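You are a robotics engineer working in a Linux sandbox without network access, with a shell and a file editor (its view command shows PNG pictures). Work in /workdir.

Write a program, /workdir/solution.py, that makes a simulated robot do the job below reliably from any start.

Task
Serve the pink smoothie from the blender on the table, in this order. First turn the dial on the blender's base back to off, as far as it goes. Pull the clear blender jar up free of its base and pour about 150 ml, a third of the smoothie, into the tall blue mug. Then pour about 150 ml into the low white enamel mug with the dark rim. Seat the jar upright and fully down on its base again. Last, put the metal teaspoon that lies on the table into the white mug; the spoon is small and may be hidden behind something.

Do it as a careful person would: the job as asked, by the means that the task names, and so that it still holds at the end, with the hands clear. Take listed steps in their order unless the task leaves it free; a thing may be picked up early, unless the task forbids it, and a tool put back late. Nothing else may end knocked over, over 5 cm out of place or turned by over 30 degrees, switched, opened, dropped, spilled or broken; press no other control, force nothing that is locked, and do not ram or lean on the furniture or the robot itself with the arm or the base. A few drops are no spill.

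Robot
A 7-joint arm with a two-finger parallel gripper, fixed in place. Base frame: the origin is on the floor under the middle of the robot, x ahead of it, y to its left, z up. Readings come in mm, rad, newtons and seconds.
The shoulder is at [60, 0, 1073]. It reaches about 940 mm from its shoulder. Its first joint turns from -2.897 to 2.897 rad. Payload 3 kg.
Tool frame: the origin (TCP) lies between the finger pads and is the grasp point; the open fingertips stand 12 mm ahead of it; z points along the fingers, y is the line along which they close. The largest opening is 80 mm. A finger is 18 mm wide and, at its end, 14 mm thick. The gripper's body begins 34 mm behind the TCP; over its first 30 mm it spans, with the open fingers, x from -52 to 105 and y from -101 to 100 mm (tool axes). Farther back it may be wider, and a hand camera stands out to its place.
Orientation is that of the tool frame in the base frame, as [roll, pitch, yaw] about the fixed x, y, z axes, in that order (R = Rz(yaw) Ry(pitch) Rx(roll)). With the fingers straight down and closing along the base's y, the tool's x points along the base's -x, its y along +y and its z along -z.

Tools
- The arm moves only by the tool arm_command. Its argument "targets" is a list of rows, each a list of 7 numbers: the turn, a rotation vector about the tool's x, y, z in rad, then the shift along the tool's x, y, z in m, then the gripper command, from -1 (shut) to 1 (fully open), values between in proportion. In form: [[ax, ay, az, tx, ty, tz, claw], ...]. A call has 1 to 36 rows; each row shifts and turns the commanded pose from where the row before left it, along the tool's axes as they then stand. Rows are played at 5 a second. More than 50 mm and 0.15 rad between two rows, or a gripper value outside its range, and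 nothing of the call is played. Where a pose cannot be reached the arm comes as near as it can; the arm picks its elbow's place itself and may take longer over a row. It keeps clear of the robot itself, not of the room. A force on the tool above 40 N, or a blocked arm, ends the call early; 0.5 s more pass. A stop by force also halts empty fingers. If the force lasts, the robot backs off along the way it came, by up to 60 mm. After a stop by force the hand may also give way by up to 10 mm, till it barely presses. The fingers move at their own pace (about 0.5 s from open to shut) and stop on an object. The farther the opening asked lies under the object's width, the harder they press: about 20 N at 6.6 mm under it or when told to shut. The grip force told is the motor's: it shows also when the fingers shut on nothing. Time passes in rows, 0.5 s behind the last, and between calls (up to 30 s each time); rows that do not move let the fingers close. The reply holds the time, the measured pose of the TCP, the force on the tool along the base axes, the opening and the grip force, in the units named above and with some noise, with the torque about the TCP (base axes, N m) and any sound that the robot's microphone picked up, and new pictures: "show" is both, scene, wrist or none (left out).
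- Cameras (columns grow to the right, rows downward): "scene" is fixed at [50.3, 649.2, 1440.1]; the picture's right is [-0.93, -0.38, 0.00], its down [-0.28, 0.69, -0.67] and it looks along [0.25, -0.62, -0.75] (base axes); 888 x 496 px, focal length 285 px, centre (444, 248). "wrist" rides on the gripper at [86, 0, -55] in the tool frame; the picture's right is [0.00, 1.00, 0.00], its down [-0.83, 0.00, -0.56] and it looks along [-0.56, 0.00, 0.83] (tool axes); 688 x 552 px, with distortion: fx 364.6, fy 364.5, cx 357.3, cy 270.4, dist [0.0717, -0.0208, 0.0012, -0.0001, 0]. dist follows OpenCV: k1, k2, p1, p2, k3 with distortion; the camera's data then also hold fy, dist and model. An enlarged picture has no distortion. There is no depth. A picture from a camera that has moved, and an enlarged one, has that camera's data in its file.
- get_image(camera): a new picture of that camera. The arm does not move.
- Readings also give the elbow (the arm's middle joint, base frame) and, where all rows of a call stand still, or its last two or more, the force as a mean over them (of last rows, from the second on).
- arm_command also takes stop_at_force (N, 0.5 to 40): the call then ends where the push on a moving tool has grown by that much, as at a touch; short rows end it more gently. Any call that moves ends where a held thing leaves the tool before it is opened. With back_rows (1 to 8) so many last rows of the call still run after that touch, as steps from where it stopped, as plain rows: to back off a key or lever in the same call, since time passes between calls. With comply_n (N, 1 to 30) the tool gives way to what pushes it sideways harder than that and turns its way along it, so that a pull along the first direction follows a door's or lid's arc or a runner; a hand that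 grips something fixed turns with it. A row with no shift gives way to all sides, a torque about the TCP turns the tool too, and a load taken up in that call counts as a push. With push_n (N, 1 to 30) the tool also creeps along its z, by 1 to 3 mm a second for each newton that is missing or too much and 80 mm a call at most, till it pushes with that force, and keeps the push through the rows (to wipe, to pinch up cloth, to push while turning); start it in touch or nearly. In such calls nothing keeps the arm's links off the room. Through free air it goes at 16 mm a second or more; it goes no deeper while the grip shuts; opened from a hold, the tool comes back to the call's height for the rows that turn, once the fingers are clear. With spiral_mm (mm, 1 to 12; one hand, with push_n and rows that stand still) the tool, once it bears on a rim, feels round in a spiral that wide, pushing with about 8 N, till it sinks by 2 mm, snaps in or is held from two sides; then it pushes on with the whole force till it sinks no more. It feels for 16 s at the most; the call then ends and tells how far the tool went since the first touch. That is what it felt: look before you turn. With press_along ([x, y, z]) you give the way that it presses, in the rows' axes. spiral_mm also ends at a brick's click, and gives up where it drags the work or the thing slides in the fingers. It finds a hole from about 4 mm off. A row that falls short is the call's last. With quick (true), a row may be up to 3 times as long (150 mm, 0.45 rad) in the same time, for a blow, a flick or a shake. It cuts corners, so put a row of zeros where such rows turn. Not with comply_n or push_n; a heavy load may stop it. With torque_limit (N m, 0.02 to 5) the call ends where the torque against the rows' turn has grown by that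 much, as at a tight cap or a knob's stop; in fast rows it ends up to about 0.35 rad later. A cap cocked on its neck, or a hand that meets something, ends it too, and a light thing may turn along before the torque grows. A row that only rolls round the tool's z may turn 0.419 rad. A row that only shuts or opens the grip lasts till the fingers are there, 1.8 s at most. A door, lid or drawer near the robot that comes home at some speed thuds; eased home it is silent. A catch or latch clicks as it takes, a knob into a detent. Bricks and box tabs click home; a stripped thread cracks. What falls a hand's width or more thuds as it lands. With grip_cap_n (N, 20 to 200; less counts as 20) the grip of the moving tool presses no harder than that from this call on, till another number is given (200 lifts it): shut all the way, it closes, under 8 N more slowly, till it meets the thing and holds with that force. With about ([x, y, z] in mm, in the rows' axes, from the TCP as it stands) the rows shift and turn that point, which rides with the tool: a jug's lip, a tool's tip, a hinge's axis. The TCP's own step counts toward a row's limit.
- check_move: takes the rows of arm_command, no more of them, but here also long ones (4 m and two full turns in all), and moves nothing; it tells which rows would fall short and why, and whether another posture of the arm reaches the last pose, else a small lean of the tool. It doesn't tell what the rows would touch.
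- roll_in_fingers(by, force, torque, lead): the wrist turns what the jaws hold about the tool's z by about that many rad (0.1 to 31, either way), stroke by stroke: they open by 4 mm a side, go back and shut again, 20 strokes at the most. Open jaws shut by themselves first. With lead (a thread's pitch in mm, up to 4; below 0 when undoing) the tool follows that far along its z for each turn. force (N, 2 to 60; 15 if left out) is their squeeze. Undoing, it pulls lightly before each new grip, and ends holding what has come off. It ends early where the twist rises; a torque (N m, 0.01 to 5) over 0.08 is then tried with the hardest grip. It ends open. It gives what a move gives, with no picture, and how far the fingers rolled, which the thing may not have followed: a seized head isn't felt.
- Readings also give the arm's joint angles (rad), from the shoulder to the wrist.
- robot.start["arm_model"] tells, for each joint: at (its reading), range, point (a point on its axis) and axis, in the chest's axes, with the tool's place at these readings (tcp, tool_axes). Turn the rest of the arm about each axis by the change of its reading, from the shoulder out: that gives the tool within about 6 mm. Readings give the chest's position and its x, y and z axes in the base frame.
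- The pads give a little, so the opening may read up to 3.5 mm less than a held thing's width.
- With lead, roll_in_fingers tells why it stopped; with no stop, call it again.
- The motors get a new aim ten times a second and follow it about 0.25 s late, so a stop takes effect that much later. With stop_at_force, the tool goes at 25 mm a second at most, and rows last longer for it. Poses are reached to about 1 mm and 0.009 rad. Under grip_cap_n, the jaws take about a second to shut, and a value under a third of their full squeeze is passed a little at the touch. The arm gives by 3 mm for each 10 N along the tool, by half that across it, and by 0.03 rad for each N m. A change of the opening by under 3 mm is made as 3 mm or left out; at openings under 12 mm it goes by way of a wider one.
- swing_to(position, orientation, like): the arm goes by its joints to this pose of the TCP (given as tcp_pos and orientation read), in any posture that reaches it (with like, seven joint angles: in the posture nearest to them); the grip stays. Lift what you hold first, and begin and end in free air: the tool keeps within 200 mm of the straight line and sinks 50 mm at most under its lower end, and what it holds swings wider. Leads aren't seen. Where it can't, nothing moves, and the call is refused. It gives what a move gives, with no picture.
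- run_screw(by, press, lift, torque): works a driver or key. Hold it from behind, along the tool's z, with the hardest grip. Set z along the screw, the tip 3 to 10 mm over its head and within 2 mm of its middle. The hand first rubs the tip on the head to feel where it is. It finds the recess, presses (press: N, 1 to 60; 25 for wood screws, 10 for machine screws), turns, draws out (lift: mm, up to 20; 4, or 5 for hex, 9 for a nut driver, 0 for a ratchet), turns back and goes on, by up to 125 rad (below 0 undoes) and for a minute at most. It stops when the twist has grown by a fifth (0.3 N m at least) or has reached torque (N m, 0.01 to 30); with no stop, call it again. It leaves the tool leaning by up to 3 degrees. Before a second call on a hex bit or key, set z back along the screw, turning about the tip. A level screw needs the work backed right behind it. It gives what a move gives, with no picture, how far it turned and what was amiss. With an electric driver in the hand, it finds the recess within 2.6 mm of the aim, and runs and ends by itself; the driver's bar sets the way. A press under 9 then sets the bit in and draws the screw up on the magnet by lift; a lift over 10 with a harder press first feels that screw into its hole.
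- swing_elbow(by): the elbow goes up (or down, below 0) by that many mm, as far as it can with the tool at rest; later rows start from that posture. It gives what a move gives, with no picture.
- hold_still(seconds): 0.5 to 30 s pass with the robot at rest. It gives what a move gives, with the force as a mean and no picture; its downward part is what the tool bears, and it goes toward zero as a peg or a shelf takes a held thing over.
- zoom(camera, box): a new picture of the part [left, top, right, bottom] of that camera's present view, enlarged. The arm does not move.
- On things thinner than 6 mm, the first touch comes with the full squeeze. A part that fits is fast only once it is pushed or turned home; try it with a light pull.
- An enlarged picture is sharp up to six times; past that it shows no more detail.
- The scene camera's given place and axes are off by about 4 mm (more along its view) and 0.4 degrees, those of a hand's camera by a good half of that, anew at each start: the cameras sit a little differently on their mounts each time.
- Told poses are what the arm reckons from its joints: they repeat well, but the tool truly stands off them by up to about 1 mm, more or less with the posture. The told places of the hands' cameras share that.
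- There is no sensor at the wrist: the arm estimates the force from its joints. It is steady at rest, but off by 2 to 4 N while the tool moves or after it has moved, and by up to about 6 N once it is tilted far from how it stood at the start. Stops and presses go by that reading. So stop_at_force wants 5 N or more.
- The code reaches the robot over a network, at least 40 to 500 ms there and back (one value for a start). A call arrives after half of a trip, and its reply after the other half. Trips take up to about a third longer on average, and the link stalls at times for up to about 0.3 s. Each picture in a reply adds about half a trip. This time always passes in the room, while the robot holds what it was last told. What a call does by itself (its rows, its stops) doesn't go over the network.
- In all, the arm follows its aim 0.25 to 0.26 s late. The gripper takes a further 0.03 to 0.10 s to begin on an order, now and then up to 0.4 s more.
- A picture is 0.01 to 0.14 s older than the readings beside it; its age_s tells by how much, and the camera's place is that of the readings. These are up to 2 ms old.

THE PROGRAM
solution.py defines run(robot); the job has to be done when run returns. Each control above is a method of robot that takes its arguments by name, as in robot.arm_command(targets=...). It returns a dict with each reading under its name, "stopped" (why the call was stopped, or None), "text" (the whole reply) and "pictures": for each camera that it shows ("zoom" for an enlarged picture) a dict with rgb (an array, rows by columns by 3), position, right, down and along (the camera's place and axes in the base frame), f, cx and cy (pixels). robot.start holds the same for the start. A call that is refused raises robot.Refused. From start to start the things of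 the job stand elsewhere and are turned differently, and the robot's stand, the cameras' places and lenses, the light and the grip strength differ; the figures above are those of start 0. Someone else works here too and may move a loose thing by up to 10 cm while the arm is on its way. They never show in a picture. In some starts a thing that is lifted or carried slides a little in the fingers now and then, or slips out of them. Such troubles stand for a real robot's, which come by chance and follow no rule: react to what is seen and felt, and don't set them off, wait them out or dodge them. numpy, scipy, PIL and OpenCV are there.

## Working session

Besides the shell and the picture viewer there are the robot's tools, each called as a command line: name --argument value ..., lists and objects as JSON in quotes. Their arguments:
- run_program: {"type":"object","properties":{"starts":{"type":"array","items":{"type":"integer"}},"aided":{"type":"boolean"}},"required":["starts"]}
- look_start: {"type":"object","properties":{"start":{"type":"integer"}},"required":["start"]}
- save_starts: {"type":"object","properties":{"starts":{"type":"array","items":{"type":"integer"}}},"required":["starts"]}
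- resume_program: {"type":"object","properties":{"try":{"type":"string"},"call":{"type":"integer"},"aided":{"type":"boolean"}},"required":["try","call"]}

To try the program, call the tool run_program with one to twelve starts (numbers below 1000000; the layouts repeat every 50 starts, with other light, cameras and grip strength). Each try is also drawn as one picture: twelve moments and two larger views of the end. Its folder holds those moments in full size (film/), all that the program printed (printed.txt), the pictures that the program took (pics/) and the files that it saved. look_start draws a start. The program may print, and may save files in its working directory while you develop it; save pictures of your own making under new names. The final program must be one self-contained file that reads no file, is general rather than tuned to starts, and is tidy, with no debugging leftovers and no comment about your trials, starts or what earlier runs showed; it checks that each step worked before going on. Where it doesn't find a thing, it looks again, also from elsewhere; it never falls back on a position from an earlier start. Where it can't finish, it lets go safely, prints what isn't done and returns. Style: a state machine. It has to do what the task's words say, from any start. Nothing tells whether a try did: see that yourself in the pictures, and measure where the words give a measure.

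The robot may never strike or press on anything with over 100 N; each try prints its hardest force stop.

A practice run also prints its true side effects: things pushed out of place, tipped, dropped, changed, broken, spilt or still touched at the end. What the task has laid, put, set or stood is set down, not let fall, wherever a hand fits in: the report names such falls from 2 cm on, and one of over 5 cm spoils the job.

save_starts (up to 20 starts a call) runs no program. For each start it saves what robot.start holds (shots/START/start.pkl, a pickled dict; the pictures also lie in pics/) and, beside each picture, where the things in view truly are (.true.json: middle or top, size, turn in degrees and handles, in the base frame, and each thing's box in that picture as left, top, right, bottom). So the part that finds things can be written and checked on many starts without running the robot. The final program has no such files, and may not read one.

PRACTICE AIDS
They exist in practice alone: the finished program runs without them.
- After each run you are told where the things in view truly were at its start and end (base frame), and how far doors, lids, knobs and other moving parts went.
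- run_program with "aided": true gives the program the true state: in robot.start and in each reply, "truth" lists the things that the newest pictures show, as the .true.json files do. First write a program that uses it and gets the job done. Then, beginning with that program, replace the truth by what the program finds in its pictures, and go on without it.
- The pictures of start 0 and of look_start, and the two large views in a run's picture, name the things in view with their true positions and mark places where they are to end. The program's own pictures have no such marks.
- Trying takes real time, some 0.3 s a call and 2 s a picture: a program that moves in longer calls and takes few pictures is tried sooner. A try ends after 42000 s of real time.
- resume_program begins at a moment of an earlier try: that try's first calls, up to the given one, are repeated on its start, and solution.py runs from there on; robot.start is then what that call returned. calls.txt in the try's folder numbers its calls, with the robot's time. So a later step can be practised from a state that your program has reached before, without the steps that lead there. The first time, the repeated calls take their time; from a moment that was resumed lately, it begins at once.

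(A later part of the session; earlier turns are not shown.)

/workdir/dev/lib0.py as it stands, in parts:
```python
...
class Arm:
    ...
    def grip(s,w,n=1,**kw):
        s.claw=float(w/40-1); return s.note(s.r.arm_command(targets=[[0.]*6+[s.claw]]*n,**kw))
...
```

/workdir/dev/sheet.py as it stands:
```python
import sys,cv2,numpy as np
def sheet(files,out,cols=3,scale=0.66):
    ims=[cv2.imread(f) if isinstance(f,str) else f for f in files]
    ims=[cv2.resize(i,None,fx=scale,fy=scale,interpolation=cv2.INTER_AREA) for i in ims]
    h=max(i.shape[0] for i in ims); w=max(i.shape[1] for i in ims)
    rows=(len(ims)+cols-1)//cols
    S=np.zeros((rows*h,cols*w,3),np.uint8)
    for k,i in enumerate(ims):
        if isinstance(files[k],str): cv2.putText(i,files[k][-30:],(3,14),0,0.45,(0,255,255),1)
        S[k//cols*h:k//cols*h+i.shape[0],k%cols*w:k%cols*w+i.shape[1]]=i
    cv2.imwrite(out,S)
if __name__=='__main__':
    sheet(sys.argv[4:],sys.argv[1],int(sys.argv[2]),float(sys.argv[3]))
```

run_program --starts '[0,50,100,150,200,250]' --aided true

```text
start 0: the program ran to its end; ended at 118 s after 68 calls; force stops 0; side effects: none; picture: runs/015_start0/film.png
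truly, at the start (base frame, mm): blender dial middle [502.0, 413.0, 821.0], turned to 60.0 degrees (shut 0.0, open 60.0); blender jar middle [476.0, 498.0, 1006.0], turned 8.0 degrees; tall mug middle [325.0, 295.0, 823.0], turned 169.0 degrees; enamel mug middle [322.0, 652.0, 800.0], turned 88.0 degrees; coffee spoon middle [341.0, 433.0, 767.0], turned -81.0 degrees
truly, at the end (base frame, mm): blender dial middle [502.0, 413.0, 821.0], turned to 60.0 degrees (shut 0.0, open 60.0); blender jar middle [472.0, 499.0, 1006.0], turned 9.0 degrees; tall mug middle [325.0, 295.0, 823.0], turned 169.0 degrees; enamel mug middle [322.0, 652.0, 800.0], turned 88.0 degrees; cordless blender middle [490.0, 500.0, 838.0], turned 8.0 degrees; blender lid middle [485.0, 710.0, 777.0], turned 0.0 degrees; white cap middle [685.0, 715.0, 1029.0], turned 20.0 degrees; clear bag middle [665.0, 425.0, 808.0]; lid middle [765.0, 515.0, 988.0], turned 50.0 degrees; gallon jug middle [680.0, 727.0, 891.0], turned 20.0 degrees
truly, parts that move: blender dial turns from 0 (shut) to 60 (open) degrees: 60 at the start, 60 to 60 on the way, 60 at the end
  swing 2.5 qerr 0.131
  swing 4.9 qerr 0.025
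== psi 0 z0 0
shut tilt 0.1 [ 2.830e+01 -0.000e+00 -1.000e-01  1.721e+02 -1.100e+00] o [-1. -0. -0.] e 0.5 F [-4.3, 1.3, 1.7] 16.0 20.9
lifted tilt 10.1 [ 37.8  -0.5  -0.5 171.8  -1.1] o [  4.  -1. 106.] e 0.3 F [-3.8, 0.0, -10.2] 16.0 20.3
36 tilt 44.2 [ 36.2  -0.3  -0.4 172.2  -1.3] o [-105.   43.  127.] e 0.2 F [-2.9, -0.4, -8.7] 16.0 20.0
46 tilt 53.9 [ 35.4   0.2   0.7 172.8  -1.6] o [-134.   58.  136.] e 0.2 F [-2.7, 0.0, -9.1] 16.0 19.9
52 tilt 55.0 [ 3.070e+01  1.000e-01  1.000e+00  1.727e+02 -8.000e-01] o [-137.   59.  137.] e 0.3 F [-2.3, 0.5, -10.0] 16.0 19.9
back tilt 10.3 [ 38.   -0.6  -1.1 172.8  -0.5] o [  4.  -3. 104.] e 0.4 F [-4.7, -0.7, -10.7] 16.0 19.8
seated tilt 1.1 [ 28.5  -0.3  -0.3 173.   -0.2] o [-1.  0.  1.] e 0.4 F [-5.2, 3.3, 0.5] 16.0 19.9
== psi 0 z0 3
shut tilt 0.0 [ 2.810e+01  3.000e-01 -1.000e-01  1.701e+02 -6.000e-01] o [-1.  0. -0.] e 0.4 F [-4.5, 1.5, 0.1] 16.0 20.0
lifted tilt 10.2 [ 38.2  -0.3  -0.5 170.4  -0.9] o [  1.  -3. 106.] e 0.4 F [-4.1, 0.7, -9.4] 16.0 19.7
36 tilt 44.3 [ 36.6   0.2   0.8 170.3  -0.8] o [-105.   45.  127.] e 0.4 F [-2.6, 0.1, -9.9] 16.0 19.9
46 tilt 54.3 [ 3.620e+01 -3.000e-01 -1.000e-01  1.701e+02 -7.000e-01] o [-137.   55.  137.] e 0.4 F [-1.3, -0.8, -9.3] 16.0 20.5
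52 tilt 56.2 [ 3.210e+01  1.000e-01 -1.000e-01  1.705e+02 -1.000e-01] o [-142.   58.  138.] e 0.4 F [-3.9, -0.1, -9.7] 16.0 20.1
back tilt 11.0 [ 38.9  -0.8  -1.4 170.7   0.2] o [ -1.  -4. 105.] e 0.3 F [-3.8, 0.3, -10.1] 16.0 20.2
seated tilt 1.0 [ 29.4  -1.   -0.6 170.6   0.5] o [-2.  0.  0.] e 0.4 F [-4.2, 1.0, -0.2] 16.0 19.9
== psi 35 z0 3
shut tilt 0.0 [ 28.3  34.   -0.5 170.5  -2. ] o [-2.  1. -0.] e 0.5 F [-3.5, 1.1, -0.6] 16.3 20.0
lifted tilt 7.5 [ 35.8  32.5  -1.2 169.6  -3.1] o [  9.  -0. 112.] e 0.7 F [-4.4, -0.6, -10.4] 16.3 19.9
36 tilt 42.3 [ 35.4  31.7  -1.8 169.7  -2.2] o [-98.  48. 128.] e 0.3 F [-2.6, 0.1, -10.4] 16.3 20.3
46 tilt 52.5 [ 34.2  32.6  -1.1 170.2  -3. ] o [-128.   62.  137.] e 0.5 F [-2.2, -1.9, -9.5] 16.3 20.0
52 tilt 55.5 [ 29.4  33.3   0.2 170.   -3.4] o [-132.   74.  141.] e 0.5 F [-3.3, -1.5, -10.3] 16.3 20.3
back tilt 8.0 [ 36.9  33.8  -2.4 169.9  -2.3] o [  5.  -8. 112.] e 0.5 F [-3.3, 0.7, -11.1] 16.3 19.5
seated tilt 1.4 [ 27.4  32.1   0.2 168.8  -2.4] o [-5.  1.  1.] e 0.4 F [-4.3, -0.8, -2.9] 16.3 20.5

start 50: the program ran to its end; ended at 37 s after 22 calls; force stops 0; side effects: blender jar is still touched; picture: runs/015_start50/film.png
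truly, at the start (base frame, mm): blender dial middle [502.0, 413.0, 821.0], turned to 60.0 degrees (shut 0.0, open 60.0); blender jar middle [476.0, 498.0, 1006.0], turned 8.0 degrees; tall mug middle [325.0, 295.0, 823.0], turned 169.0 degrees; enamel mug middle [322.0, 652.0, 800.0], turned 88.0 degrees; coffee spoon middle [341.0, 433.0, 767.0], turned -81.0 degrees
truly, at the end (base frame, mm): blender dial middle [502.0, 413.0, 821.0], turned to 60.0 degrees (shut 0.0, open 60.0); blender jar middle [488.0, 493.0, 1018.0], turned 7.0 degrees; coffee spoon middle [341.0, 433.0, 767.0], turned -81.0 degrees; cordless blender middle [490.0, 500.0, 838.0], turned 8.0 degrees; white cap middle [685.0, 715.0, 1029.0], turned 20.0 degrees; lid middle [765.0, 515.0, 988.0], turned 50.0 degrees; blender lid middle [485.0, 710.0, 777.0], turned 0.0 degrees; gallon jug middle [680.0, 727.0, 891.0], turned 20.0 degrees; clear bag middle [665.0, 425.0, 808.0]; napkin ring middle [639.0, 425.0, 777.0], turned 0.0 degrees; vinegar bottle middle [765.0, 515.0, 876.0], turned 50.0 degrees
truly, parts that move: blender dial turns from 0 (shut) to 60 (open) degrees: 60 at the start, 60 to 60 on the way, 60 at the end
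  swing 1.8 qerr 0.019
  swing 3.9 qerr 0.026
== psi 0 z0 0
shut tilt 0.0 [ 2.780e+01 -4.000e-01 -1.000e-01  1.709e+02 -3.400e+00] o [-1. -0. -0.] e 0.4 F [1.3, -1.0, -3.0] 15.8 40.3
lifted tilt 8.6 [ 36.5  -1.5  -1.1 171.1  -2.9] o [  6.  -4. 109.] e 0.7 F [2.7, -1.3, -12.0] 16.0 40.7
36 tilt 42.1 [ 34.3  -0.    0.8 170.2  -2.6] o [-98.  42. 128.] e 0.2 F [3.5, -2.0, -14.2] 16.0 40.0
46 tilt 52.3 [ 3.440e+01 -1.000e-01  6.000e-01  1.705e+02 -2.500e+00] o [-129.   55.  137.] e 0.4 F [3.9, -0.9, -12.7] 16.0 39.8
52 tilt 58.2 [ 34.2   0.    1.5 170.3  -2.9] o [-146.   65.  145.] e 0.2 F [3.4, -2.9, -12.4] 16.0 39.8
back tilt 7.5 [ 35.1  -1.3  -0.5 171.5  -2.9] o [ 10.  -4. 111.] e 0.6 F [3.1, 0.1, -12.5] 16.0 40.1
STOP stopped in row 5: the force on the tool changed by as much as was asked; the commanded pose now lies on the row's line, as far along as the tool got
seated tilt 10.2 [ 34.7   0.2   1.1 171.4  -2.9] o [-5.  5. 11.] e 0.5 F [4.0, -1.8, -12.4] 16.0 39.9

start 100: the program ran to its end; ended at 122 s after 68 calls; force stops 0; side effects: none; picture: runs/015_start100/film.png
truly, at the start (base frame, mm): blender dial middle [502.0, 413.0, 821.0], turned to 60.0 degrees (shut 0.0, open 60.0); blender jar middle [476.0, 498.0, 1006.0], turned 8.0 degrees; tall mug middle [325.0, 295.0, 823.0], turned 169.0 degrees; enamel mug middle [322.0, 652.0, 800.0], turned 88.0 degrees; coffee spoon middle [341.0, 433.0, 767.0], turned -81.0 degrees; cordless blender middle [490.0, 500.0, 838.0], turned 8.0 degrees
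truly, at the end (base frame, mm): blender dial middle [502.0, 413.0, 821.0], turned to 60.0 degrees (shut 0.0, open 60.0); blender jar middle [474.0, 499.0, 1006.0], turned 7.0 degrees; tall mug middle [325.0, 295.0, 823.0], turned 169.0 degrees; enamel mug middle [322.0, 652.0, 800.0], turned 88.0 degrees; cordless blender middle [490.0, 500.0, 838.0], turned 8.0 degrees; blender lid middle [485.0, 710.0, 777.0], turned 0.0 degrees; white cap middle [685.0, 715.0, 1029.0], turned 20.0 degrees; napkin ring middle [639.0, 425.0, 777.0], turned 0.0 degrees; clear bag middle [665.0, 425.0, 808.0]; lid middle [765.0, 515.0, 988.0], turned 50.0 degrees; gallon jug middle [680.0, 727.0, 891.0], turned 20.0 degrees
truly, parts that move: blender dial turns from 0 (shut) to 60 (open) degrees: 60 at the start, 60 to 60 on the way, 60 at the end
  swing 2.2 qerr 0.071
  swing 4.4 qerr 0.026
== psi 0 z0 0
shut tilt 0.0 [ 28.2  -0.    0.  171.1  -4. ] o [-1.  0. -0.] e 0.4 F [-0.3, 3.6, -3.1] 16.0 31.5
lifted tilt 8.3 [ 36.2  -1.   -0.7 171.6  -3.5] o [  7.  -3. 109.] e 0.4 F [1.5, 4.1, -10.6] 16.0 31.8
36 tilt 42.2 [ 34.3  -0.8  -0.4 171.1  -2.7] o [-99.  41. 128.] e 0.2 F [0.2, 0.6, -9.1] 16.0 30.2
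46 tilt 52.4 [ 33.9  -0.3   0.2 171.2  -3. ] o [-130.   56.  137.] e 0.5 F [-1.1, 1.5, -10.9] 16.0 30.9
52 tilt 58.0 [ 3.410e+01  1.000e-01  8.000e-01  1.717e+02 -2.800e+00] o [-146.   62.  145.] e 0.3 F [-0.9, 3.0, -10.7] 16.0 30.8
back tilt 8.1 [ 35.6  -2.1  -1.8 171.5  -3.2] o [  7.  -5. 109.] e 0.4 F [1.7, 3.5, -9.2] 16.0 31.7
seated tilt 2.6 [ 27.8  -1.7  -0.7 170.9  -2.8] o [-7.  1.  3.] e 0.6 F [2.8, 1.8, 7.6] 16.0 31.2
== psi 0 z0 3
shut tilt 0.0 [ 2.810e+01  2.000e-01  1.000e-01  1.699e+02 -2.400e+00] o [-3.  1. -0.] e 0.4 F [-3.1, 2.1, 0.4] 16.0 30.8
lifted tilt 8.5 [ 36.2  -0.3  -0.7 170.4  -3. ] o [  5.  -3. 109.] e 0.8 F [2.2, 2.1, -11.8] 16.0 31.0
36 tilt 42.6 [ 34.7   0.3   0.3 169.9  -2.3] o [-101.   41.  128.] e 0.6 F [0.4, 0.9, -10.3] 16.0 31.3
46 tilt 53.2 [ 34.8  -0.    0.4 169.5  -1.8] o [-132.   57.  136.] e 0.4 F [-0.1, 2.6, -11.5] 16.0 30.7
52 tilt 57.9 [ 33.9   0.6   1.  169.8  -2.2] o [-146.   63.  144.] e 0.4 F [-1.3, 1.4, -9.7] 16.0 30.5
back tilt 8.5 [ 35.9  -1.   -1.2 170.2  -2.5] o [  6.  -2. 109.] e 0.6 F [2.1, 2.3, -8.4] 16.0 31.0
seated tilt 2.1 [ 27.5  -1.4  -0.8 169.7  -2. ] o [-7.  1.  3.] e 0.3 F [2.5, 1.1, 7.7] 16.0 31.4
== psi 35 z0 3
shut tilt 3.2 [3.100e+01 3.470e+01 1.000e-01 1.626e+02 1.400e+00] o [-7. -0.  2.] e 0.5 F [-0.1, 6.9, 1.3] 16.0 31.3
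lifted tilt 11.1 [ 39.6  37.3   0.  162.4   2.2] o [  3.  -3. 112.] e 0.2 F [-1.5, 2.1, -8.0] 16.0 30.9
36 tilt 45.0 [ 37.7  36.7   0.6 162.5   2.1] o [-99.  43. 131.] e 0.4 F [0.1, 2.8, -9.9] 16.0 30.9
46 tilt 56.3 [ 37.7  37.    0.3 162.3   2. ] o [-133.   57.  142.] e 0.6 F [-1.0, 1.3, -8.5] 16.0 30.8
52 tilt 62.0 [ 37.6  37.    0.6 162.8   1.4] o [-149.   63.  151.] e 0.4 F [-0.3, 2.5, -10.5] 16.0 31.4
back tilt 11.3 [3.950e+01 3.690e+01 1.000e-01 1.624e+02 2.200e+00] o [  3.  -3. 112.] e 0.3 F [0.5, 6.4, -9.6] 16.0 30.7
seated tilt 0.9 [ 29.2  37.6   1.2 163.    1.2] o [-1.  3.  0.] e 0.2 F [-2.1, 3.9, 2.3] 16.0 30.9

start 150: the program ran to its end; ended at 120 s after 68 calls; force stops 0; side effects: none; picture: runs/015_start150/film.png
truly, at the start (base frame, mm): blender dial middle [502.0, 413.0, 821.0], turned to 60.0 degrees (shut 0.0, open 60.0); blender jar middle [476.0, 498.0, 1006.0], turned 8.0 degrees; tall mug middle [325.0, 295.0, 823.0], turned 169.0 degrees; enamel mug middle [322.0, 652.0, 800.0], turned 88.0 degrees; coffee spoon middle [341.0, 433.0, 767.0], turned -81.0 degrees; cordless blender middle [490.0, 500.0, 838.0], turned 8.0 degrees
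truly, at the end (base frame, mm): blender dial middle [502.0, 413.0, 821.0], turned to 60.0 degrees (shut 0.0, open 60.0); blender jar middle [478.0, 496.0, 1006.0], turned 8.0 degrees; tall mug middle [325.0, 295.0, 823.0], turned 169.0 degrees; enamel mug middle [322.0, 652.0, 800.0], turned 88.0 degrees; cordless blender middle [490.0, 500.0, 838.0], turned 8.0 degrees; blender lid middle [485.0, 710.0, 777.0], turned 0.0 degrees; white cap middle [685.0, 715.0, 1029.0], turned 20.0 degrees; napkin ring middle [639.0, 425.0, 777.0], turned 0.0 degrees; clear bag middle [665.0, 425.0, 808.0]; lid middle [765.0, 515.0, 988.0], turned 50.0 degrees; gallon jug middle [680.0, 727.0, 891.0], turned 20.0 degrees
truly, parts that move: blender dial turns from 0 (shut) to 60 (open) degrees: 60 at the start, 60 to 60 on the way, 60 at the end
  swing 2.0 qerr 0.039
  swing 4.3 qerr 0.044
== psi 0 z0 0
shut tilt 0.0 [ 2.770e+01 -4.000e-01  1.000e-01  1.715e+02 -3.900e+00] o [-1.  0. -0.] e 0.4 F [0.0, -2.1, -0.4] 15.8 21.9
lifted tilt 8.3 [ 36.3  -0.6  -0.7 172.5  -3.6] o [  7.  -3. 109.] e 0.4 F [2.4, -2.9, -13.4] 16.1 22.2
36 tilt 42.2 [ 34.5  -0.9  -0.4 171.7  -2.1] o [-99.  41. 127.] e 0.2 F [1.6, -2.0, -12.4] 15.8 22.3
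46 tilt 52.4 [ 3.410e+01  1.000e-01  1.100e+00  1.717e+02 -2.100e+00] o [-129.   57.  137.] e 0.4 F [1.9, -1.6, -8.8] 15.8 22.2
52 tilt 56.5 [ 3.290e+01  1.000e-01  8.000e-01  1.715e+02 -2.400e+00] o [-140.   62.  142.] e 0.5 F [0.9, -2.5, -9.3] 15.8 21.7
back tilt 8.2 [ 3.550e+01 -3.000e-01 -1.000e-01  1.723e+02 -2.800e+00] o [  9.  -2. 109.] e 0.4 F [1.7, -2.1, -12.0] 16.1 22.1
seated tilt 1.3 [ 26.2  -1.2  -0.2 172.1  -2.4] o [-4.  1.  1.] e 0.3 F [0.3, -0.7, -0.9] 15.8 22.2
== psi 0 z0 3
shut tilt 0.0 [ 2.850e+01 -4.000e-01  1.000e-01  1.699e+02 -4.400e+00] o [-4.  1. -0.] e 0.4 F [1.9, -0.7, -2.1] 15.8 22.2
lifted tilt 4.3 [ 31.9  -0.4  -1.5 184.2  -7.7] o [ 11.  -6. 101.] e 0.7 F [1.5, -0.7, -11.1] 16.1 22.1
36 tilt 39.0 [ 3.060e+01 -1.000e-01 -6.000e-01  1.843e+02 -6.600e+00] o [-103.   41.  117.] e 0.4 F [2.7, -2.2, -10.1] 16.1 22.1
46 tilt 48.2 [ 30.3   0.4   0.5 184.7  -6.9] o [-132.   56.  124.] e 0.4 F [1.9, -2.1, -10.1] 16.1 22.0
52 tilt 49.5 [ 25.2   0.3  -0.3 185.4  -5.5] o [-137.   56.  124.] e 0.5 F [1.3, -1.0, -9.6] 16.1 21.8
back tilt 7.1 [ 34.5  -1.   -1.9 187.5  -4.2] o [ 5. -4. 93.] e 0.3 F [1.8, -1.1, -9.7] 16.1 22.1
seated tilt 1.1 [ 24.9  -0.7  -0.6 187.4  -4.3] o [-6.  1.  4.] e 0.3 F [5.9, -2.5, 1.9] 16.1 21.6
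== psi 35 z0 3
shut tilt 0.0 [ 28.   33.7  -0.3 169.4  -2.3] o [-1.  1. -0.] e 0.4 F [0.1, -0.7, -0.9] 16.1 21.6
lifted tilt 10.9 [ 39.2  21.3  -1.1 172.9   1. ] o [  6.  21. 104.] e 0.4 F [1.0, -1.1, -13.1] 16.8 22.1
36 tilt 44.2 [ 38.2  26.   -2.3 172.8   2.3] o [-102.   53.  124.] e 0.2 F [1.0, -2.5, -10.5] 16.6 21.8
46 tilt 55.3 [ 37.7  26.1  -2.8 173.1   2.1] o [-138.   63.  136.] e 0.3 F [0.4, -2.0, -7.9] 16.6 22.3
52 tilt 60.7 [ 37.3  26.5  -2.  173.3   1.7] o [-153.   72.  144.] e 0.7 F [-0.7, -1.8, -10.3] 16.6 21.9
back tilt 11.1 [ 39.3  25.5  -2.2 174.    1.8] o [  4.   7. 101.] e 0.2 F [1.9, -1.5, -11.0] 16.3 22.1
seated tilt 2.4 [ 30.1  20.9  -1.7 174.1   3. ] o [ 2. -2.  2.] e 0.6 F [-0.1, -1.9, -0.1] 16.3 22.2

start 200: the program ran to its end; ended at 136 s after 68 calls; force stops 0; side effects: none; picture: runs/015_start200/film.png
truly, at the start (base frame, mm): blender dial middle [502.0, 413.0, 821.0], turned to 60.0 degrees (shut 0.0, open 60.0); blender jar middle [476.0, 498.0, 1006.0], turned 8.0 degrees; tall mug middle [325.0, 295.0, 823.0], turned 169.0 degrees; enamel mug middle [322.0, 652.0, 800.0], turned 88.0 degrees; coffee spoon middle [341.0, 433.0, 767.0], turned -81.0 degrees; cordless blender middle [490.0, 500.0, 838.0], turned 8.0 degrees; casserole lid middle [535.0, 15.0, 919.0], turned 0.0 degrees; lid middle [765.0, 515.0, 988.0], turned 50.0 degrees; clear bag middle [665.0, 425.0, 808.0]; napkin ring middle [639.0, 425.0, 777.0], turned 0.0 degrees
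truly, at the end (base frame, mm): blender dial middle [502.0, 413.0, 821.0], turned to 60.0 degrees (shut 0.0, open 60.0); blender jar middle [474.0, 494.0, 1006.0], turned 15.0 degrees; tall mug middle [325.0, 295.0, 823.0], turned 169.0 degrees; enamel mug middle [322.0, 652.0, 800.0], turned 88.0 degrees; cordless blender middle [490.0, 500.0, 838.0], turned 8.0 degrees; blender lid middle [485.0, 710.0, 777.0], turned 0.0 degrees; white cap middle [685.0, 715.0, 1029.0], turned 20.0 degrees; napkin ring middle [639.0, 425.0, 777.0], turned 0.0 degrees; clear bag middle [665.0, 425.0, 808.0]; lid middle [765.0, 515.0, 988.0], turned 50.0 degrees; gallon jug middle [680.0, 727.0, 891.0], turned 20.0 degrees
truly, parts that move: blender dial turns from 0 (shut) to 60 (open) degrees: 60 at the start, 60 to 60 on the way, 60 at the end
ng 4.3 qerr 0.03
== psi 0 z0 0
shut tilt 0.2 [ 2.800e+01  1.000e-01  0.000e+00  1.709e+02 -3.500e+00] o [-1. -0.  0.] e 0.7 F [-0.1, 1.0, 6.1] 15.8 43.2
lifted tilt 9.0 [ 37.   -1.7  -1.8 171.3  -3.2] o [  6.  -3. 108.] e 0.5 F [1.4, -1.1, -6.0] 16.0 43.2
36 tilt 42.3 [ 3.46e+01  1.00e-01  3.00e-01  1.71e+02 -2.40e+00] o [-98.  41. 127.] e 0.3 F [1.5, 0.2, -7.1] 16.0 43.5
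46 tilt 52.2 [ 3.430e+01  1.000e-01  8.000e-01  1.716e+02 -3.100e+00] o [-128.   56.  136.] e 0.4 F [2.7, 1.7, -7.0] 16.0 43.3
52 tilt 58.2 [ 3.410e+01 -1.000e-01  1.000e-01  1.717e+02 -2.700e+00] o [-146.   62.  145.] e 0.3 F [0.9, 1.2, -7.2] 16.0 43.2
back tilt 15.1 [ 43.3  -2.   -2.5 176.4   6.8] o [-6. -2. 93.] e 0.5 F [1.6, 1.6, -5.5] 15.8 43.1
seated tilt 2.1 [ 34.9  -1.6  -1.3 177.8   6.2] o [ 1. -3.  1.] e 0.3 F [-0.6, 2.4, 6.4] 15.8 42.8
== psi 0 z0 3
shut tilt 0.1 [ 2.790e+01 -2.000e-01  1.000e-01  1.696e+02  6.000e-01] o [ 1. -0. -0.] e 0.4 F [0.9, -0.2, 4.0] 16.0 43.0
STOP stopped in row 4: the held thing left the tool; the commanded pose is now the measured one
lifted tilt 0.0 [ 2.810e+01 -5.800e+00  1.000e-01  2.798e+02 -3.700e+01] o [-3.  1. -0.] e 0.4 F [1.0, 0.9, 4.6] 0.0 33.2
36 tilt 0.0 [-7.800e+00 -6.100e+00  3.000e-01  3.081e+02 -3.720e+01] o [-3.  1. -0.] e 0.4 F [2.5, 1.7, 2.5] 0.0 33.0
46 tilt 0.0 [-1.780e+01 -5.600e+00 -1.000e-01  3.074e+02 -3.720e+01] o [-3.  1. -0.] e 0.5 F [2.3, 0.7, 2.6] 0.0 33.1
52 tilt 0.0 [-2.380e+01 -5.700e+00  3.000e-01  3.068e+02 -3.680e+01] o [-3.  1. -0.] e 0.5 F [1.6, 1.3, 2.8] 0.0 32.9
back tilt 0.0 [ 2.790e+01 -5.700e+00 -1.000e-01  2.808e+02 -3.680e+01] o [-3.  1. -0.] e 0.4 F [-0.5, 0.7, 3.0] 0.0 32.8
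seated tilt 0.0 [ 15.5 -11.4  -0.  280.8  -2.3] o [-3.  1. -0.] e 0.4 F [1.6, 0.2, 3.2] 0.0 33.0
== psi 35 z0 3
shut tilt 0.1 [ 2.810e+01  3.480e+01 -1.000e-01  1.703e+02 -3.400e+00] o [-3.  0. -0.] e 0.4 F [-1.0, 2.8, 5.6] 16.0 43.9
lifted tilt 8.9 [ 37.6  33.5  -1.7 169.4  -0.6] o [  6.  -1. 109.] e 0.4 F [0.3, -0.3, -5.2] 16.2 43.0
36 tilt 43.0 [ 35.6  33.9  -0.7 169.3  -1.6] o [-103.   36.  128.] e 0.3 F [-0.3, 0.6, -5.8] 16.2 43.0
46 tilt 53.9 [ 34.5  34.5   0.2 169.2  -2.4] o [-137.   46.  138.] e 0.5 F [1.0, 1.1, -7.2] 16.2 42.5
52 tilt 53.8 [ 28.1  33.4  -1.6 169.8   1. ] o [-133.   55.  136.] e 0.4 F [1.8, 2.2, -7.9] 16.2 43.3
back tilt 9.2 [ 37.9  35.   -2.1 169.6   0.6] o [  5.  -7. 108.] e 0.7 F [-0.4, 0.4, -5.3] 16.2 43.1
seated tilt 2.1 [ 29.5  33.4  -0.4 169.    0.7] o [-4. -3.  2.] e 0.3 F [-1.3, -1.7, 7.9] 16.2 42.8

start 250: the program ran to its end; ended at 79 s after 44 calls; force stops 0; side effects: blender jar is still touched; picture: runs/015_start250/film.png
truly, at the start (base frame, mm): blender dial middle [502.0, 413.0, 821.0], turned to 60.0 degrees (shut 0.0, open 60.0); blender jar middle [476.0, 498.0, 1006.0], turned 8.0 degrees; tall mug middle [325.0, 295.0, 823.0], turned 169.0 degrees; enamel mug middle [322.0, 652.0, 800.0], turned 88.0 degrees; coffee spoon middle [341.0, 433.0, 767.0], turned -81.0 degrees; casserole lid middle [535.0, 15.0, 919.0], turned 0.0 degrees; glass casserole middle [535.0, 15.0, 828.0], turned 0.0 degrees; clear wrap middle [336.0, 100.0, 763.0], its own corners [[254.0, 0.0, 760.0], [387.0, -18.0, 761.0], [419.0, 199.0, 760.0], [284.0, 218.0, 762.0]], 97% lying open; ribbed baking dish middle [540.0, -5.0, 799.0], turned 2.0 degrees
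truly, at the end (base frame, mm): blender dial middle [502.0, 413.0, 821.0], turned to 60.0 degrees (shut 0.0, open 60.0); blender jar middle [486.0, 492.0, 1019.0], turned 6.0 degrees; coffee spoon middle [341.0, 433.0, 767.0], turned -81.0 degrees; cordless blender middle [490.0, 500.0, 838.0], turned 8.0 degrees; white cap middle [685.0, 715.0, 1029.0], turned 20.0 degrees; lid middle [765.0, 515.0, 988.0], turned 50.0 degrees; blender lid middle [485.0, 710.0, 777.0], turned 0.0 degrees; gallon jug middle [680.0, 727.0, 891.0], turned 20.0 degrees; clear bag middle [665.0, 425.0, 808.0]; napkin ring middle [639.0, 425.0, 777.0], turned 0.0 degrees; vinegar bottle middle [765.0, 515.0, 876.0], turned 50.0 degrees
truly, parts that move: blender dial turns from 0 (shut) to 60 (open) degrees: 60 at the start, 60 to 60 on the way, 60 at the end
  swing 2.9 qerr 0.068
  swing 4.6 qerr 0.019
== psi 0 z0 0
shut tilt 0.0 [ 27.9   0.7   0.2 170.6  -2.5] o [-1.  0. -0.] e 0.5 F [-1.5, 7.8, -3.7] 15.9 30.4
lifted tilt 9.1 [ 37.2  -1.4  -1.8 171.2  -2.2] o [  5.  -7. 109.] e 0.5 F [-0.7, 6.8, -13.9] 15.9 30.8
36 tilt 42.3 [ 34.7   0.5   0.3 171.1  -2.2] o [-98.  39. 127.] e 0.3 F [-0.9, 4.8, -10.8] 15.9 30.8
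46 tilt 52.4 [ 34.5   0.2   0.3 170.9  -2.5] o [-130.   52.  137.] e 0.4 F [-0.9, 4.0, -10.6] 15.9 31.1
52 tilt 57.6 [ 3.400e+01  1.000e-01  5.000e-01  1.705e+02 -1.800e+00] o [-144.   59.  144.] e 0.6 F [-0.7, 3.3, -10.5] 15.9 31.4
back tilt 8.2 [ 36.    0.2   0.3 171.1  -2.3] o [  8.  -5. 109.] e 0.4 F [-1.7, 5.3, -12.0] 15.9 31.0
seated tilt 1.3 [ 2.690e+01  4.000e-01  1.000e-01  1.713e+02 -1.900e+00] o [-2.  1.  1.] e 0.3 F [-2.8, 7.3, -3.5] 15.9 30.8
== psi 0 z0 3
shut tilt 0.0 [ 27.9  -0.    0.  169.8  -2.6] o [-2.  1. -0.] e 0.4 F [-1.0, 3.6, -3.3] 15.9 31.3
lifted tilt 8.6 [ 3.640e+01 -5.000e-01 -1.000e-01  1.701e+02 -2.800e+00] o [  4.  -0. 109.] e 0.8 F [-1.0, 6.3, -14.5] 15.9 30.8
36 tilt 42.7 [ 3.49e+01 -4.00e-01  1.00e-01  1.70e+02 -2.20e+00] o [-102.   44.  127.] e 0.7 F [-2.4, 5.0, -11.3] 15.9 30.7
46 tilt 52.4 [ 3.420e+01 -9.000e-01  1.000e-01  1.699e+02 -2.800e+00] o [-132.   56.  137.] e 0.4 F [-0.3, 5.3, -11.8] 15.9 30.8
52 tilt 57.6 [ 33.5   0.2   1.1 169.9  -2.5] o [-146.   63.  143.] e 0.6 F [0.0, 3.9, -11.9] 15.9 30.8
back tilt 8.3 [ 35.9  -2.4  -2.  170.6  -2.8] o [  5.  -4. 108.] e 0.5 F [-2.5, 4.2, -14.2] 15.9 30.9
STOP stopped in row 6: the force on the tool changed by as much as was asked; the commanded pose now lies on the row's line, as far along as the tool got
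seated tilt 9.5 [ 35.4  -1.1  -0.9 170.1  -2.3] o [-7.  1. 12.] e 0.7 F [1.7, 3.8, -14.1] 15.9 30.7
```

```bash
cd /workdir; for s in 0 50 100 150 200 250; do echo "#### $s"; grep -v swing runs/015_start$s/printed.txt | cut -c1-150; done; cat runs/015_start0/timing.txt | awk '$0~/real [0-9][0-9]/' | head -20; tail -qn1 runs/015_*/timing.txt
```

```text
#### 0
== psi 0 z0 0
shut tilt 0.1 [ 2.830e+01 -0.000e+00 -1.000e-01  1.721e+02 -1.100e+00] o [-1. -0. -0.] e 0.5 F [-4.3, 1.3, 1.7] 16.0 20.9
lifted tilt 10.1 [ 37.8  -0.5  -0.5 171.8  -1.1] o [  4.  -1. 106.] e 0.3 F [-3.8, 0.0, -10.2] 16.0 20.3
36 tilt 44.2 [ 36.2  -0.3  -0.4 172.2  -1.3] o [-105.   43.  127.] e 0.2 F [-2.9, -0.4, -8.7] 16.0 20.0
46 tilt 53.9 [ 35.4   0.2   0.7 172.8  -1.6] o [-134.   58.  136.] e 0.2 F [-2.7, 0.0, -9.1] 16.0 19.9
52 tilt 55.0 [ 3.070e+01  1.000e-01  1.000e+00  1.727e+02 -8.000e-01] o [-137.   59.  137.] e 0.3 F [-2.3, 0.5, -10.0] 16.0 19.9
back tilt 10.3 [ 38.   -0.6  -1.1 172.8  -0.5] o [  4.  -3. 104.] e 0.4 F [-4.7, -0.7, -10.7] 16.0 19.8
seated tilt 1.1 [ 28.5  -0.3  -0.3 173.   -0.2] o [-1.  0.  1.] e 0.4 F [-5.2, 3.3, 0.5] 16.0 19.9
== psi 0 z0 3
shut tilt 0.0 [ 2.810e+01  3.000e-01 -1.000e-01  1.701e+02 -6.000e-01] o [-1.  0. -0.] e 0.4 F [-4.5, 1.5, 0.1] 16.0 20.0
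lifted tilt 10.2 [ 38.2  -0.3  -0.5 170.4  -0.9] o [  1.  -3. 106.] e 0.4 F [-4.1, 0.7, -9.4] 16.0 19.7
36 tilt 44.3 [ 36.6   0.2   0.8 170.3  -0.8] o [-105.   45.  127.] e 0.4 F [-2.6, 0.1, -9.9] 16.0 19.9
46 tilt 54.3 [ 3.620e+01 -3.000e-01 -1.000e-01  1.701e+02 -7.000e-01] o [-137.   55.  137.] e 0.4 F [-1.3, -0.8, -9.3] 16.0 20.5
52 tilt 56.2 [ 3.210e+01  1.000e-01 -1.000e-01  1.705e+02 -1.000e-01] o [-142.   58.  138.] e 0.4 F [-3.9, -0.1, -9.7] 16.0 20.1
back tilt 11.0 [ 38.9  -0.8  -1.4 170.7   0.2] o [ -1.  -4. 105.] e 0.3 F [-3.8, 0.3, -10.1] 16.0 20.2
seated tilt 1.0 [ 29.4  -1.   -0.6 170.6   0.5] o [-2.  0.  0.] e 0.4 F [-4.2, 1.0, -0.2] 16.0 19.9
== psi 35 z0 3
shut tilt 0.0 [ 28.3  34.   -0.5 170.5  -2. ] o [-2.  1. -0.] e 0.5 F [-3.5, 1.1, -0.6] 16.3 20.0
lifted tilt 7.5 [ 35.8  32.5  -1.2 169.6  -3.1] o [  9.  -0. 112.] e 0.7 F [-4.4, -0.6, -10.4] 16.3 19.9
36 tilt 42.3 [ 35.4  31.7  -1.8 169.7  -2.2] o [-98.  48. 128.] e 0.3 F [-2.6, 0.1, -10.4] 16.3 20.3
46 tilt 52.5 [ 34.2  32.6  -1.1 170.2  -3. ] o [-128.   62.  137.] e 0.5 F [-2.2, -1.9, -9.5] 16.3 20.0
52 tilt 55.5 [ 29.4  33.3   0.2 170.   -3.4] o [-132.   74.  141.] e 0.5 F [-3.3, -1.5, -10.3] 16.3 20.3
back tilt 8.0 [ 36.9  33.8  -2.4 169.9  -2.3] o [  5.  -8. 112.] e 0.5 F [-3.3, 0.7, -11.1] 16.3 19.5
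seated tilt 1.4 [ 27.4  32.1   0.2 168.8  -2.4] o [-5.  1.  1.] e 0.4 F [-4.3, -0.8, -2.9] 16.3 20.5
#### 50
== psi 0 z0 0
shut tilt 0.0 [ 2.780e+01 -4.000e-01 -1.000e-01  1.709e+02 -3.400e+00] o [-1. -0. -0.] e 0.4 F [1.3, -1.0, -3.0] 15.8 40.3
lifted tilt 8.6 [ 36.5  -1.5  -1.1 171.1  -2.9] o [  6.  -4. 109.] e 0.7 F [2.7, -1.3, -12.0] 16.0 40.7
36 tilt 42.1 [ 34.3  -0.    0.8 170.2  -2.6] o [-98.  42. 128.] e 0.2 F [3.5, -2.0, -14.2] 16.0 40.0
46 tilt 52.3 [ 3.440e+01 -1.000e-01  6.000e-01  1.705e+02 -2.500e+00] o [-129.   55.  137.] e 0.4 F [3.9, -0.9, -12.7] 16.0 39.8
52 tilt 58.2 [ 34.2   0.    1.5 170.3  -2.9] o [-146.   65.  145.] e 0.2 F [3.4, -2.9, -12.4] 16.0 39.8
back tilt 7.5 [ 35.1  -1.3  -0.5 171.5  -2.9] o [ 10.  -4. 111.] e 0.6 F [3.1, 0.1, -12.5] 16.0 40.1
STOP stopped in row 5: the force on the tool changed by as much as was asked; the commanded pose now lies on the row's line, as far along as the tool 
seated tilt 10.2 [ 34.7   0.2   1.1 171.4  -2.9] o [-5.  5. 11.] e 0.5 F [4.0, -1.8, -12.4] 16.0 39.9
#### 100
== psi 0 z0 0
shut tilt 0.0 [ 28.2  -0.    0.  171.1  -4. ] o [-1.  0. -0.] e 0.4 F [-0.3, 3.6, -3.1] 16.0 31.5
lifted tilt 8.3 [ 36.2  -1.   -0.7 171.6  -3.5] o [  7.  -3. 109.] e 0.4 F [1.5, 4.1, -10.6] 16.0 31.8
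36 tilt 42.2 [ 34.3  -0.8  -0.4 171.1  -2.7] o [-99.  41. 128.] e 0.2 F [0.2, 0.6, -9.1] 16.0 30.2
46 tilt 52.4 [ 33.9  -0.3   0.2 171.2  -3. ] o [-130.   56.  137.] e 0.5 F [-1.1, 1.5, -10.9] 16.0 30.9
52 tilt 58.0 [ 3.410e+01  1.000e-01  8.000e-01  1.717e+02 -2.800e+00] o [-146.   62.  145.] e 0.3 F [-0.9, 3.0, -10.7] 16.0 30.8
back tilt 8.1 [ 35.6  -2.1  -1.8 171.5  -3.2] o [  7.  -5. 109.] e 0.4 F [1.7, 3.5, -9.2] 16.0 31.7
seated tilt 2.6 [ 27.8  -1.7  -0.7 170.9  -2.8] o [-7.  1.  3.] e 0.6 F [2.8, 1.8, 7.6] 16.0 31.2
== psi 0 z0 3
shut tilt 0.0 [ 2.810e+01  2.000e-01  1.000e-01  1.699e+02 -2.400e+00] o [-3.  1. -0.] e 0.4 F [-3.1, 2.1, 0.4] 16.0 30.8
lifted tilt 8.5 [ 36.2  -0.3  -0.7 170.4  -3. ] o [  5.  -3. 109.] e 0.8 F [2.2, 2.1, -11.8] 16.0 31.0
36 tilt 42.6 [ 34.7   0.3   0.3 169.9  -2.3] o [-101.   41.  128.] e 0.6 F [0.4, 0.9, -10.3] 16.0 31.3
46 tilt 53.2 [ 34.8  -0.    0.4 169.5  -1.8] o [-132.   57.  136.] e 0.4 F [-0.1, 2.6, -11.5] 16.0 30.7
52 tilt 57.9 [ 33.9   0.6   1.  169.8  -2.2] o [-146.   63.  144.] e 0.4 F [-1.3, 1.4, -9.7] 16.0 30.5
back tilt 8.5 [ 35.9  -1.   -1.2 170.2  -2.5] o [  6.  -2. 109.] e 0.6 F [2.1, 2.3, -8.4] 16.0 31.0
seated tilt 2.1 [ 27.5  -1.4  -0.8 169.7  -2. ] o [-7.  1.  3.] e 0.3 F [2.5, 1.1, 7.7] 16.0 31.4
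== psi 35 z0 3
shut tilt 3.2 [3.100e+01 3.470e+01 1.000e-01 1.626e+02 1.400e+00] o [-7. -0.  2.] e 0.5 F [-0.1, 6.9, 1.3] 16.0 31.3
lifted tilt 11.1 [ 39.6  37.3   0.  162.4   2.2] o [  3.  -3. 112.] e 0.2 F [-1.5, 2.1, -8.0] 16.0 30.9
36 tilt 45.0 [ 37.7  36.7   0.6 162.5   2.1] o [-99.  43. 131.] e 0.4 F [0.1, 2.8, -9.9] 16.0 30.9
46 tilt 56.3 [ 37.7  37.    0.3 162.3   2. ] o [-133.   57.  142.] e 0.6 F [-1.0, 1.3, -8.5] 16.0 30.8
52 tilt 62.0 [ 37.6  37.    0.6 162.8   1.4] o [-149.   63.  151.] e 0.4 F [-0.3, 2.5, -10.5] 16.0 31.4
back tilt 11.3 [3.950e+01 3.690e+01 1.000e-01 1.624e+02 2.200e+00] o [  3.  -3. 112.] e 0.3 F [0.5, 6.4, -9.6] 16.0 30.7
seated tilt 0.9 [ 29.2  37.6   1.2 163.    1.2] o [-1.  3.  0.] e 0.2 F [-2.1, 3.9, 2.3] 16.0 30.9
#### 150
== psi 0 z0 0
shut tilt 0.0 [ 2.770e+01 -4.000e-01  1.000e-01  1.715e+02 -3.900e+00] o [-1.  0. -0.] e 0.4 F [0.0, -2.1, -0.4] 15.8 21.9
lifted tilt 8.3 [ 36.3  -0.6  -0.7 172.5  -3.6] o [  7.  -3. 109.] e 0.4 F [2.4, -2.9, -13.4] 16.1 22.2
36 tilt 42.2 [ 34.5  -0.9  -0.4 171.7  -2.1] o [-99.  41. 127.] e 0.2 F [1.6, -2.0, -12.4] 15.8 22.3
46 tilt 52.4 [ 3.410e+01  1.000e-01  1.100e+00  1.717e+02 -2.100e+00] o [-129.   57.  137.] e 0.4 F [1.9, -1.6, -8.8] 15.8 22.2
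52 tilt 56.5 [ 3.290e+01  1.000e-01  8.000e-01  1.715e+02 -2.400e+00] o [-140.   62.  142.] e 0.5 F [0.9, -2.5, -9.3] 15.8 21.7
back tilt 8.2 [ 3.550e+01 -3.000e-01 -1.000e-01  1.723e+02 -2.800e+00] o [  9.  -2. 109.] e 0.4 F [1.7, -2.1, -12.0] 16.1 22.1
seated tilt 1.3 [ 26.2  -1.2  -0.2 172.1  -2.4] o [-4.  1.  1.] e 0.3 F [0.3, -0.7, -0.9] 15.8 22.2
== psi 0 z0 3
shut tilt 0.0 [ 2.850e+01 -4.000e-01  1.000e-01  1.699e+02 -4.400e+00] o [-4.  1. -0.] e 0.4 F [1.9, -0.7, -2.1] 15.8 22.2
lifted tilt 4.3 [ 31.9  -0.4  -1.5 184.2  -7.7] o [ 11.  -6. 101.] e 0.7 F [1.5, -0.7, -11.1] 16.1 22.1
36 tilt 39.0 [ 3.060e+01 -1.000e-01 -6.000e-01  1.843e+02 -6.600e+00] o [-103.   41.  117.] e 0.4 F [2.7, -2.2, -10.1] 16.1 22.1
46 tilt 48.2 [ 30.3   0.4   0.5 184.7  -6.9] o [-132.   56.  124.] e 0.4 F [1.9, -2.1, -10.1] 16.1 22.0
52 tilt 49.5 [ 25.2   0.3  -0.3 185.4  -5.5] o [-137.   56.  124.] e 0.5 F [1.3, -1.0, -9.6] 16.1 21.8
back tilt 7.1 [ 34.5  -1.   -1.9 187.5  -4.2] o [ 5. -4. 93.] e 0.3 F [1.8, -1.1, -9.7] 16.1 22.1
seated tilt 1.1 [ 24.9  -0.7  -0.6 187.4  -4.3] o [-6.  1.  4.] e 0.3 F [5.9, -2.5, 1.9] 16.1 21.6
== psi 35 z0 3
shut tilt 0.0 [ 28.   33.7  -0.3 169.4  -2.3] o [-1.  1. -0.] e 0.4 F [0.1, -0.7, -0.9] 16.1 21.6
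lifted tilt 10.9 [ 39.2  21.3  -1.1 172.9   1. ] o [  6.  21. 104.] e 0.4 F [1.0, -1.1, -13.1] 16.8 22.1
36 tilt 44.2 [ 38.2  26.   -2.3 172.8   2.3] o [-102.   53.  124.] e 0.2 F [1.0, -2.5, -10.5] 16.6 21.8
46 tilt 55.3 [ 37.7  26.1  -2.8 173.1   2.1] o [-138.   63.  136.] e 0.3 F [0.4, -2.0, -7.9] 16.6 22.3
52 tilt 60.7 [ 37.3  26.5  -2.  173.3   1.7] o [-153.   72.  144.] e 0.7 F [-0.7, -1.8, -10.3] 16.6 21.9
back tilt 11.1 [ 39.3  25.5  -2.2 174.    1.8] o [  4.   7. 101.] e 0.2 F [1.9, -1.5, -11.0] 16.3 22.1
seated tilt 2.4 [ 30.1  20.9  -1.7 174.1   3. ] o [ 2. -2.  2.] e 0.6 F [-0.1, -1.9, -0.1] 16.3 22.2
#### 200
== psi 0 z0 0
shut tilt 0.2 [ 2.800e+01  1.000e-01  0.000e+00  1.709e+02 -3.500e+00] o [-1. -0.  0.] e 0.7 F [-0.1, 1.0, 6.1] 15.8 43.2
lifted tilt 9.0 [ 37.   -1.7  -1.8 171.3  -3.2] o [  6.  -3. 108.] e 0.5 F [1.4, -1.1, -6.0] 16.0 43.2
36 tilt 42.3 [ 3.46e+01  1.00e-01  3.00e-01  1.71e+02 -2.40e+00] o [-98.  41. 127.] e 0.3 F [1.5, 0.2, -7.1] 16.0 43.5
46 tilt 52.2 [ 3.430e+01  1.000e-01  8.000e-01  1.716e+02 -3.100e+00] o [-128.   56.  136.] e 0.4 F [2.7, 1.7, -7.0] 16.0 43.3
52 tilt 58.2 [ 3.410e+01 -1.000e-01  1.000e-01  1.717e+02 -2.700e+00] o [-146.   62.  145.] e 0.3 F [0.9, 1.2, -7.2] 16.0 43.2
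back tilt 15.1 [ 43.3  -2.   -2.5 176.4   6.8] o [-6. -2. 93.] e 0.5 F [1.6, 1.6, -5.5] 15.8 43.1
seated tilt 2.1 [ 34.9  -1.6  -1.3 177.8   6.2] o [ 1. -3.  1.] e 0.3 F [-0.6, 2.4, 6.4] 15.8 42.8
== psi 0 z0 3
shut tilt 0.1 [ 2.790e+01 -2.000e-01  1.000e-01  1.696e+02  6.000e-01] o [ 1. -0. -0.] e 0.4 F [0.9, -0.2, 4.0] 16.0 43.0
STOP stopped in row 4: the held thing left the tool; the commanded pose is now the measured one
lifted tilt 0.0 [ 2.810e+01 -5.800e+00  1.000e-01  2.798e+02 -3.700e+01] o [-3.  1. -0.] e 0.4 F [1.0, 0.9, 4.6] 0.0 33.2
36 tilt 0.0 [-7.800e+00 -6.100e+00  3.000e-01  3.081e+02 -3.720e+01] o [-3.  1. -0.] e 0.4 F [2.5, 1.7, 2.5] 0.0 33.0
46 tilt 0.0 [-1.780e+01 -5.600e+00 -1.000e-01  3.074e+02 -3.720e+01] o [-3.  1. -0.] e 0.5 F [2.3, 0.7, 2.6] 0.0 33.1
52 tilt 0.0 [-2.380e+01 -5.700e+00  3.000e-01  3.068e+02 -3.680e+01] o [-3.  1. -0.] e 0.5 F [1.6, 1.3, 2.8] 0.0 32.9
back tilt 0.0 [ 2.790e+01 -5.700e+00 -1.000e-01  2.808e+02 -3.680e+01] o [-3.  1. -0.] e 0.4 F [-0.5, 0.7, 3.0] 0.0 32.8
seated tilt 0.0 [ 15.5 -11.4  -0.  280.8  -2.3] o [-3.  1. -0.] e 0.4 F [1.6, 0.2, 3.2] 0.0 33.0
== psi 35 z0 3
shut tilt 0.1 [ 2.810e+01  3.480e+01 -1.000e-01  1.703e+02 -3.400e+00] o [-3.  0. -0.] e 0.4 F [-1.0, 2.8, 5.6] 16.0 43.9
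lifted tilt 8.9 [ 37.6  33.5  -1.7 169.4  -0.6] o [  6.  -1. 109.] e 0.4 F [0.3, -0.3, -5.2] 16.2 43.0
36 tilt 43.0 [ 35.6  33.9  -0.7 169.3  -1.6] o [-103.   36.  128.] e 0.3 F [-0.3, 0.6, -5.8] 16.2 43.0
46 tilt 53.9 [ 34.5  34.5   0.2 169.2  -2.4] o [-137.   46.  138.] e 0.5 F [1.0, 1.1, -7.2] 16.2 42.5
52 tilt 53.8 [ 28.1  33.4  -1.6 169.8   1. ] o [-133.   55.  136.] e 0.4 F [1.8, 2.2, -7.9] 16.2 43.3
back tilt 9.2 [ 37.9  35.   -2.1 169.6   0.6] o [  5.  -7. 108.] e 0.7 F [-0.4, 0.4, -5.3] 16.2 43.1
seated tilt 2.1 [ 29.5  33.4  -0.4 169.    0.7] o [-4. -3.  2.] e 0.3 F [-1.3, -1.7, 7.9] 16.2 42.8
#### 250
== psi 0 z0 0
shut tilt 0.0 [ 27.9   0.7   0.2 170.6  -2.5] o [-1.  0. -0.] e 0.5 F [-1.5, 7.8, -3.7] 15.9 30.4
lifted tilt 9.1 [ 37.2  -1.4  -1.8 171.2  -2.2] o [  5.  -7. 109.] e 0.5 F [-0.7, 6.8, -13.9] 15.9 30.8
36 tilt 42.3 [ 34.7   0.5   0.3 171.1  -2.2] o [-98.  39. 127.] e 0.3 F [-0.9, 4.8, -10.8] 15.9 30.8
46 tilt 52.4 [ 34.5   0.2   0.3 170.9  -2.5] o [-130.   52.  137.] e 0.4 F [-0.9, 4.0, -10.6] 15.9 31.1
52 tilt 57.6 [ 3.400e+01  1.000e-01  5.000e-01  1.705e+02 -1.800e+00] o [-144.   59.  144.] e 0.6 F [-0.7, 3.3, -10.5] 15.9 31.4
back tilt 8.2 [ 36.    0.2   0.3 171.1  -2.3] o [  8.  -5. 109.] e 0.4 F [-1.7, 5.3, -12.0] 15.9 31.0
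seated tilt 1.3 [ 2.690e+01  4.000e-01  1.000e-01  1.713e+02 -1.900e+00] o [-2.  1.  1.] e 0.3 F [-2.8, 7.3, -3.5] 15.9 30.8
== psi 0 z0 3
shut tilt 0.0 [ 27.9  -0.    0.  169.8  -2.6] o [-2.  1. -0.] e 0.4 F [-1.0, 3.6, -3.3] 15.9 31.3
lifted tilt 8.6 [ 3.640e+01 -5.000e-01 -1.000e-01  1.701e+02 -2.800e+00] o [  4.  -0. 109.] e 0.8 F [-1.0, 6.3, -14.5] 15.9 30.8
36 tilt 42.7 [ 3.49e+01 -4.00e-01  1.00e-01  1.70e+02 -2.20e+00] o [-102.   44.  127.] e 0.7 F [-2.4, 5.0, -11.3] 15.9 30.7
46 tilt 52.4 [ 3.420e+01 -9.000e-01  1.000e-01  1.699e+02 -2.800e+00] o [-132.   56.  137.] e 0.4 F [-0.3, 5.3, -11.8] 15.9 30.8
52 tilt 57.6 [ 33.5   0.2   1.1 169.9  -2.5] o [-146.   63.  143.] e 0.6 F [0.0, 3.9, -11.9] 15.9 30.8
back tilt 8.3 [ 35.9  -2.4  -2.  170.6  -2.8] o [  5.  -4. 108.] e 0.5 F [-2.5, 4.2, -14.2] 15.9 30.9
STOP stopped in row 6: the force on the tool changed by as much as was asked; the commanded pose now lies on the row's line, as far along as the tool 
seated tilt 9.5 [ 35.4  -1.1  -0.9 170.1  -2.3] o [-7.  1. 12.] e 0.7 F [1.7, 3.8, -14.1] 15.9 30.7
17 arm_command  at 87 real 13.4 sim 4.0 clock 31.2
39 arm_command  at 210 real 11.8 sim 3.9 clock 67.6
61 arm_command  at 315 real 10.4 sim 4.0 clock 105.0
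68 arm_command wrist at 361 real 3.2 sim 1.1 clock 118.2
68 arm_command wrist at 607 real 3.3 sim 1.2 clock 122.0
68 arm_command wrist at 446 real 3.3 sim 1.3 clock 119.8
68 arm_command wrist at 545 real 4.1 sim 1.5 clock 135.7
44 arm_command wrist at 272 real 4.1 sim 0.9 clock 79.2
22 arm_command wrist at 126 real 4.5 sim 0.8 clock 36.6
```

```bash
cd /workdir
ls runs/013_start50/film; python3 dev/sheet.py /tmp/a.jpg 3 0.7 $(ls runs/013_start50/film/*.png | sed -n '5,9p') keep/013_50/029_wrist.png
```

```text
00_0s.png
01_6s.png
02_13s.png
03_27s.png
04_33s.png
05_39s.png
06_45s.png
07_53s.png
08_59s.png
09_70s.png
10_76s.png
11_76s.png
```

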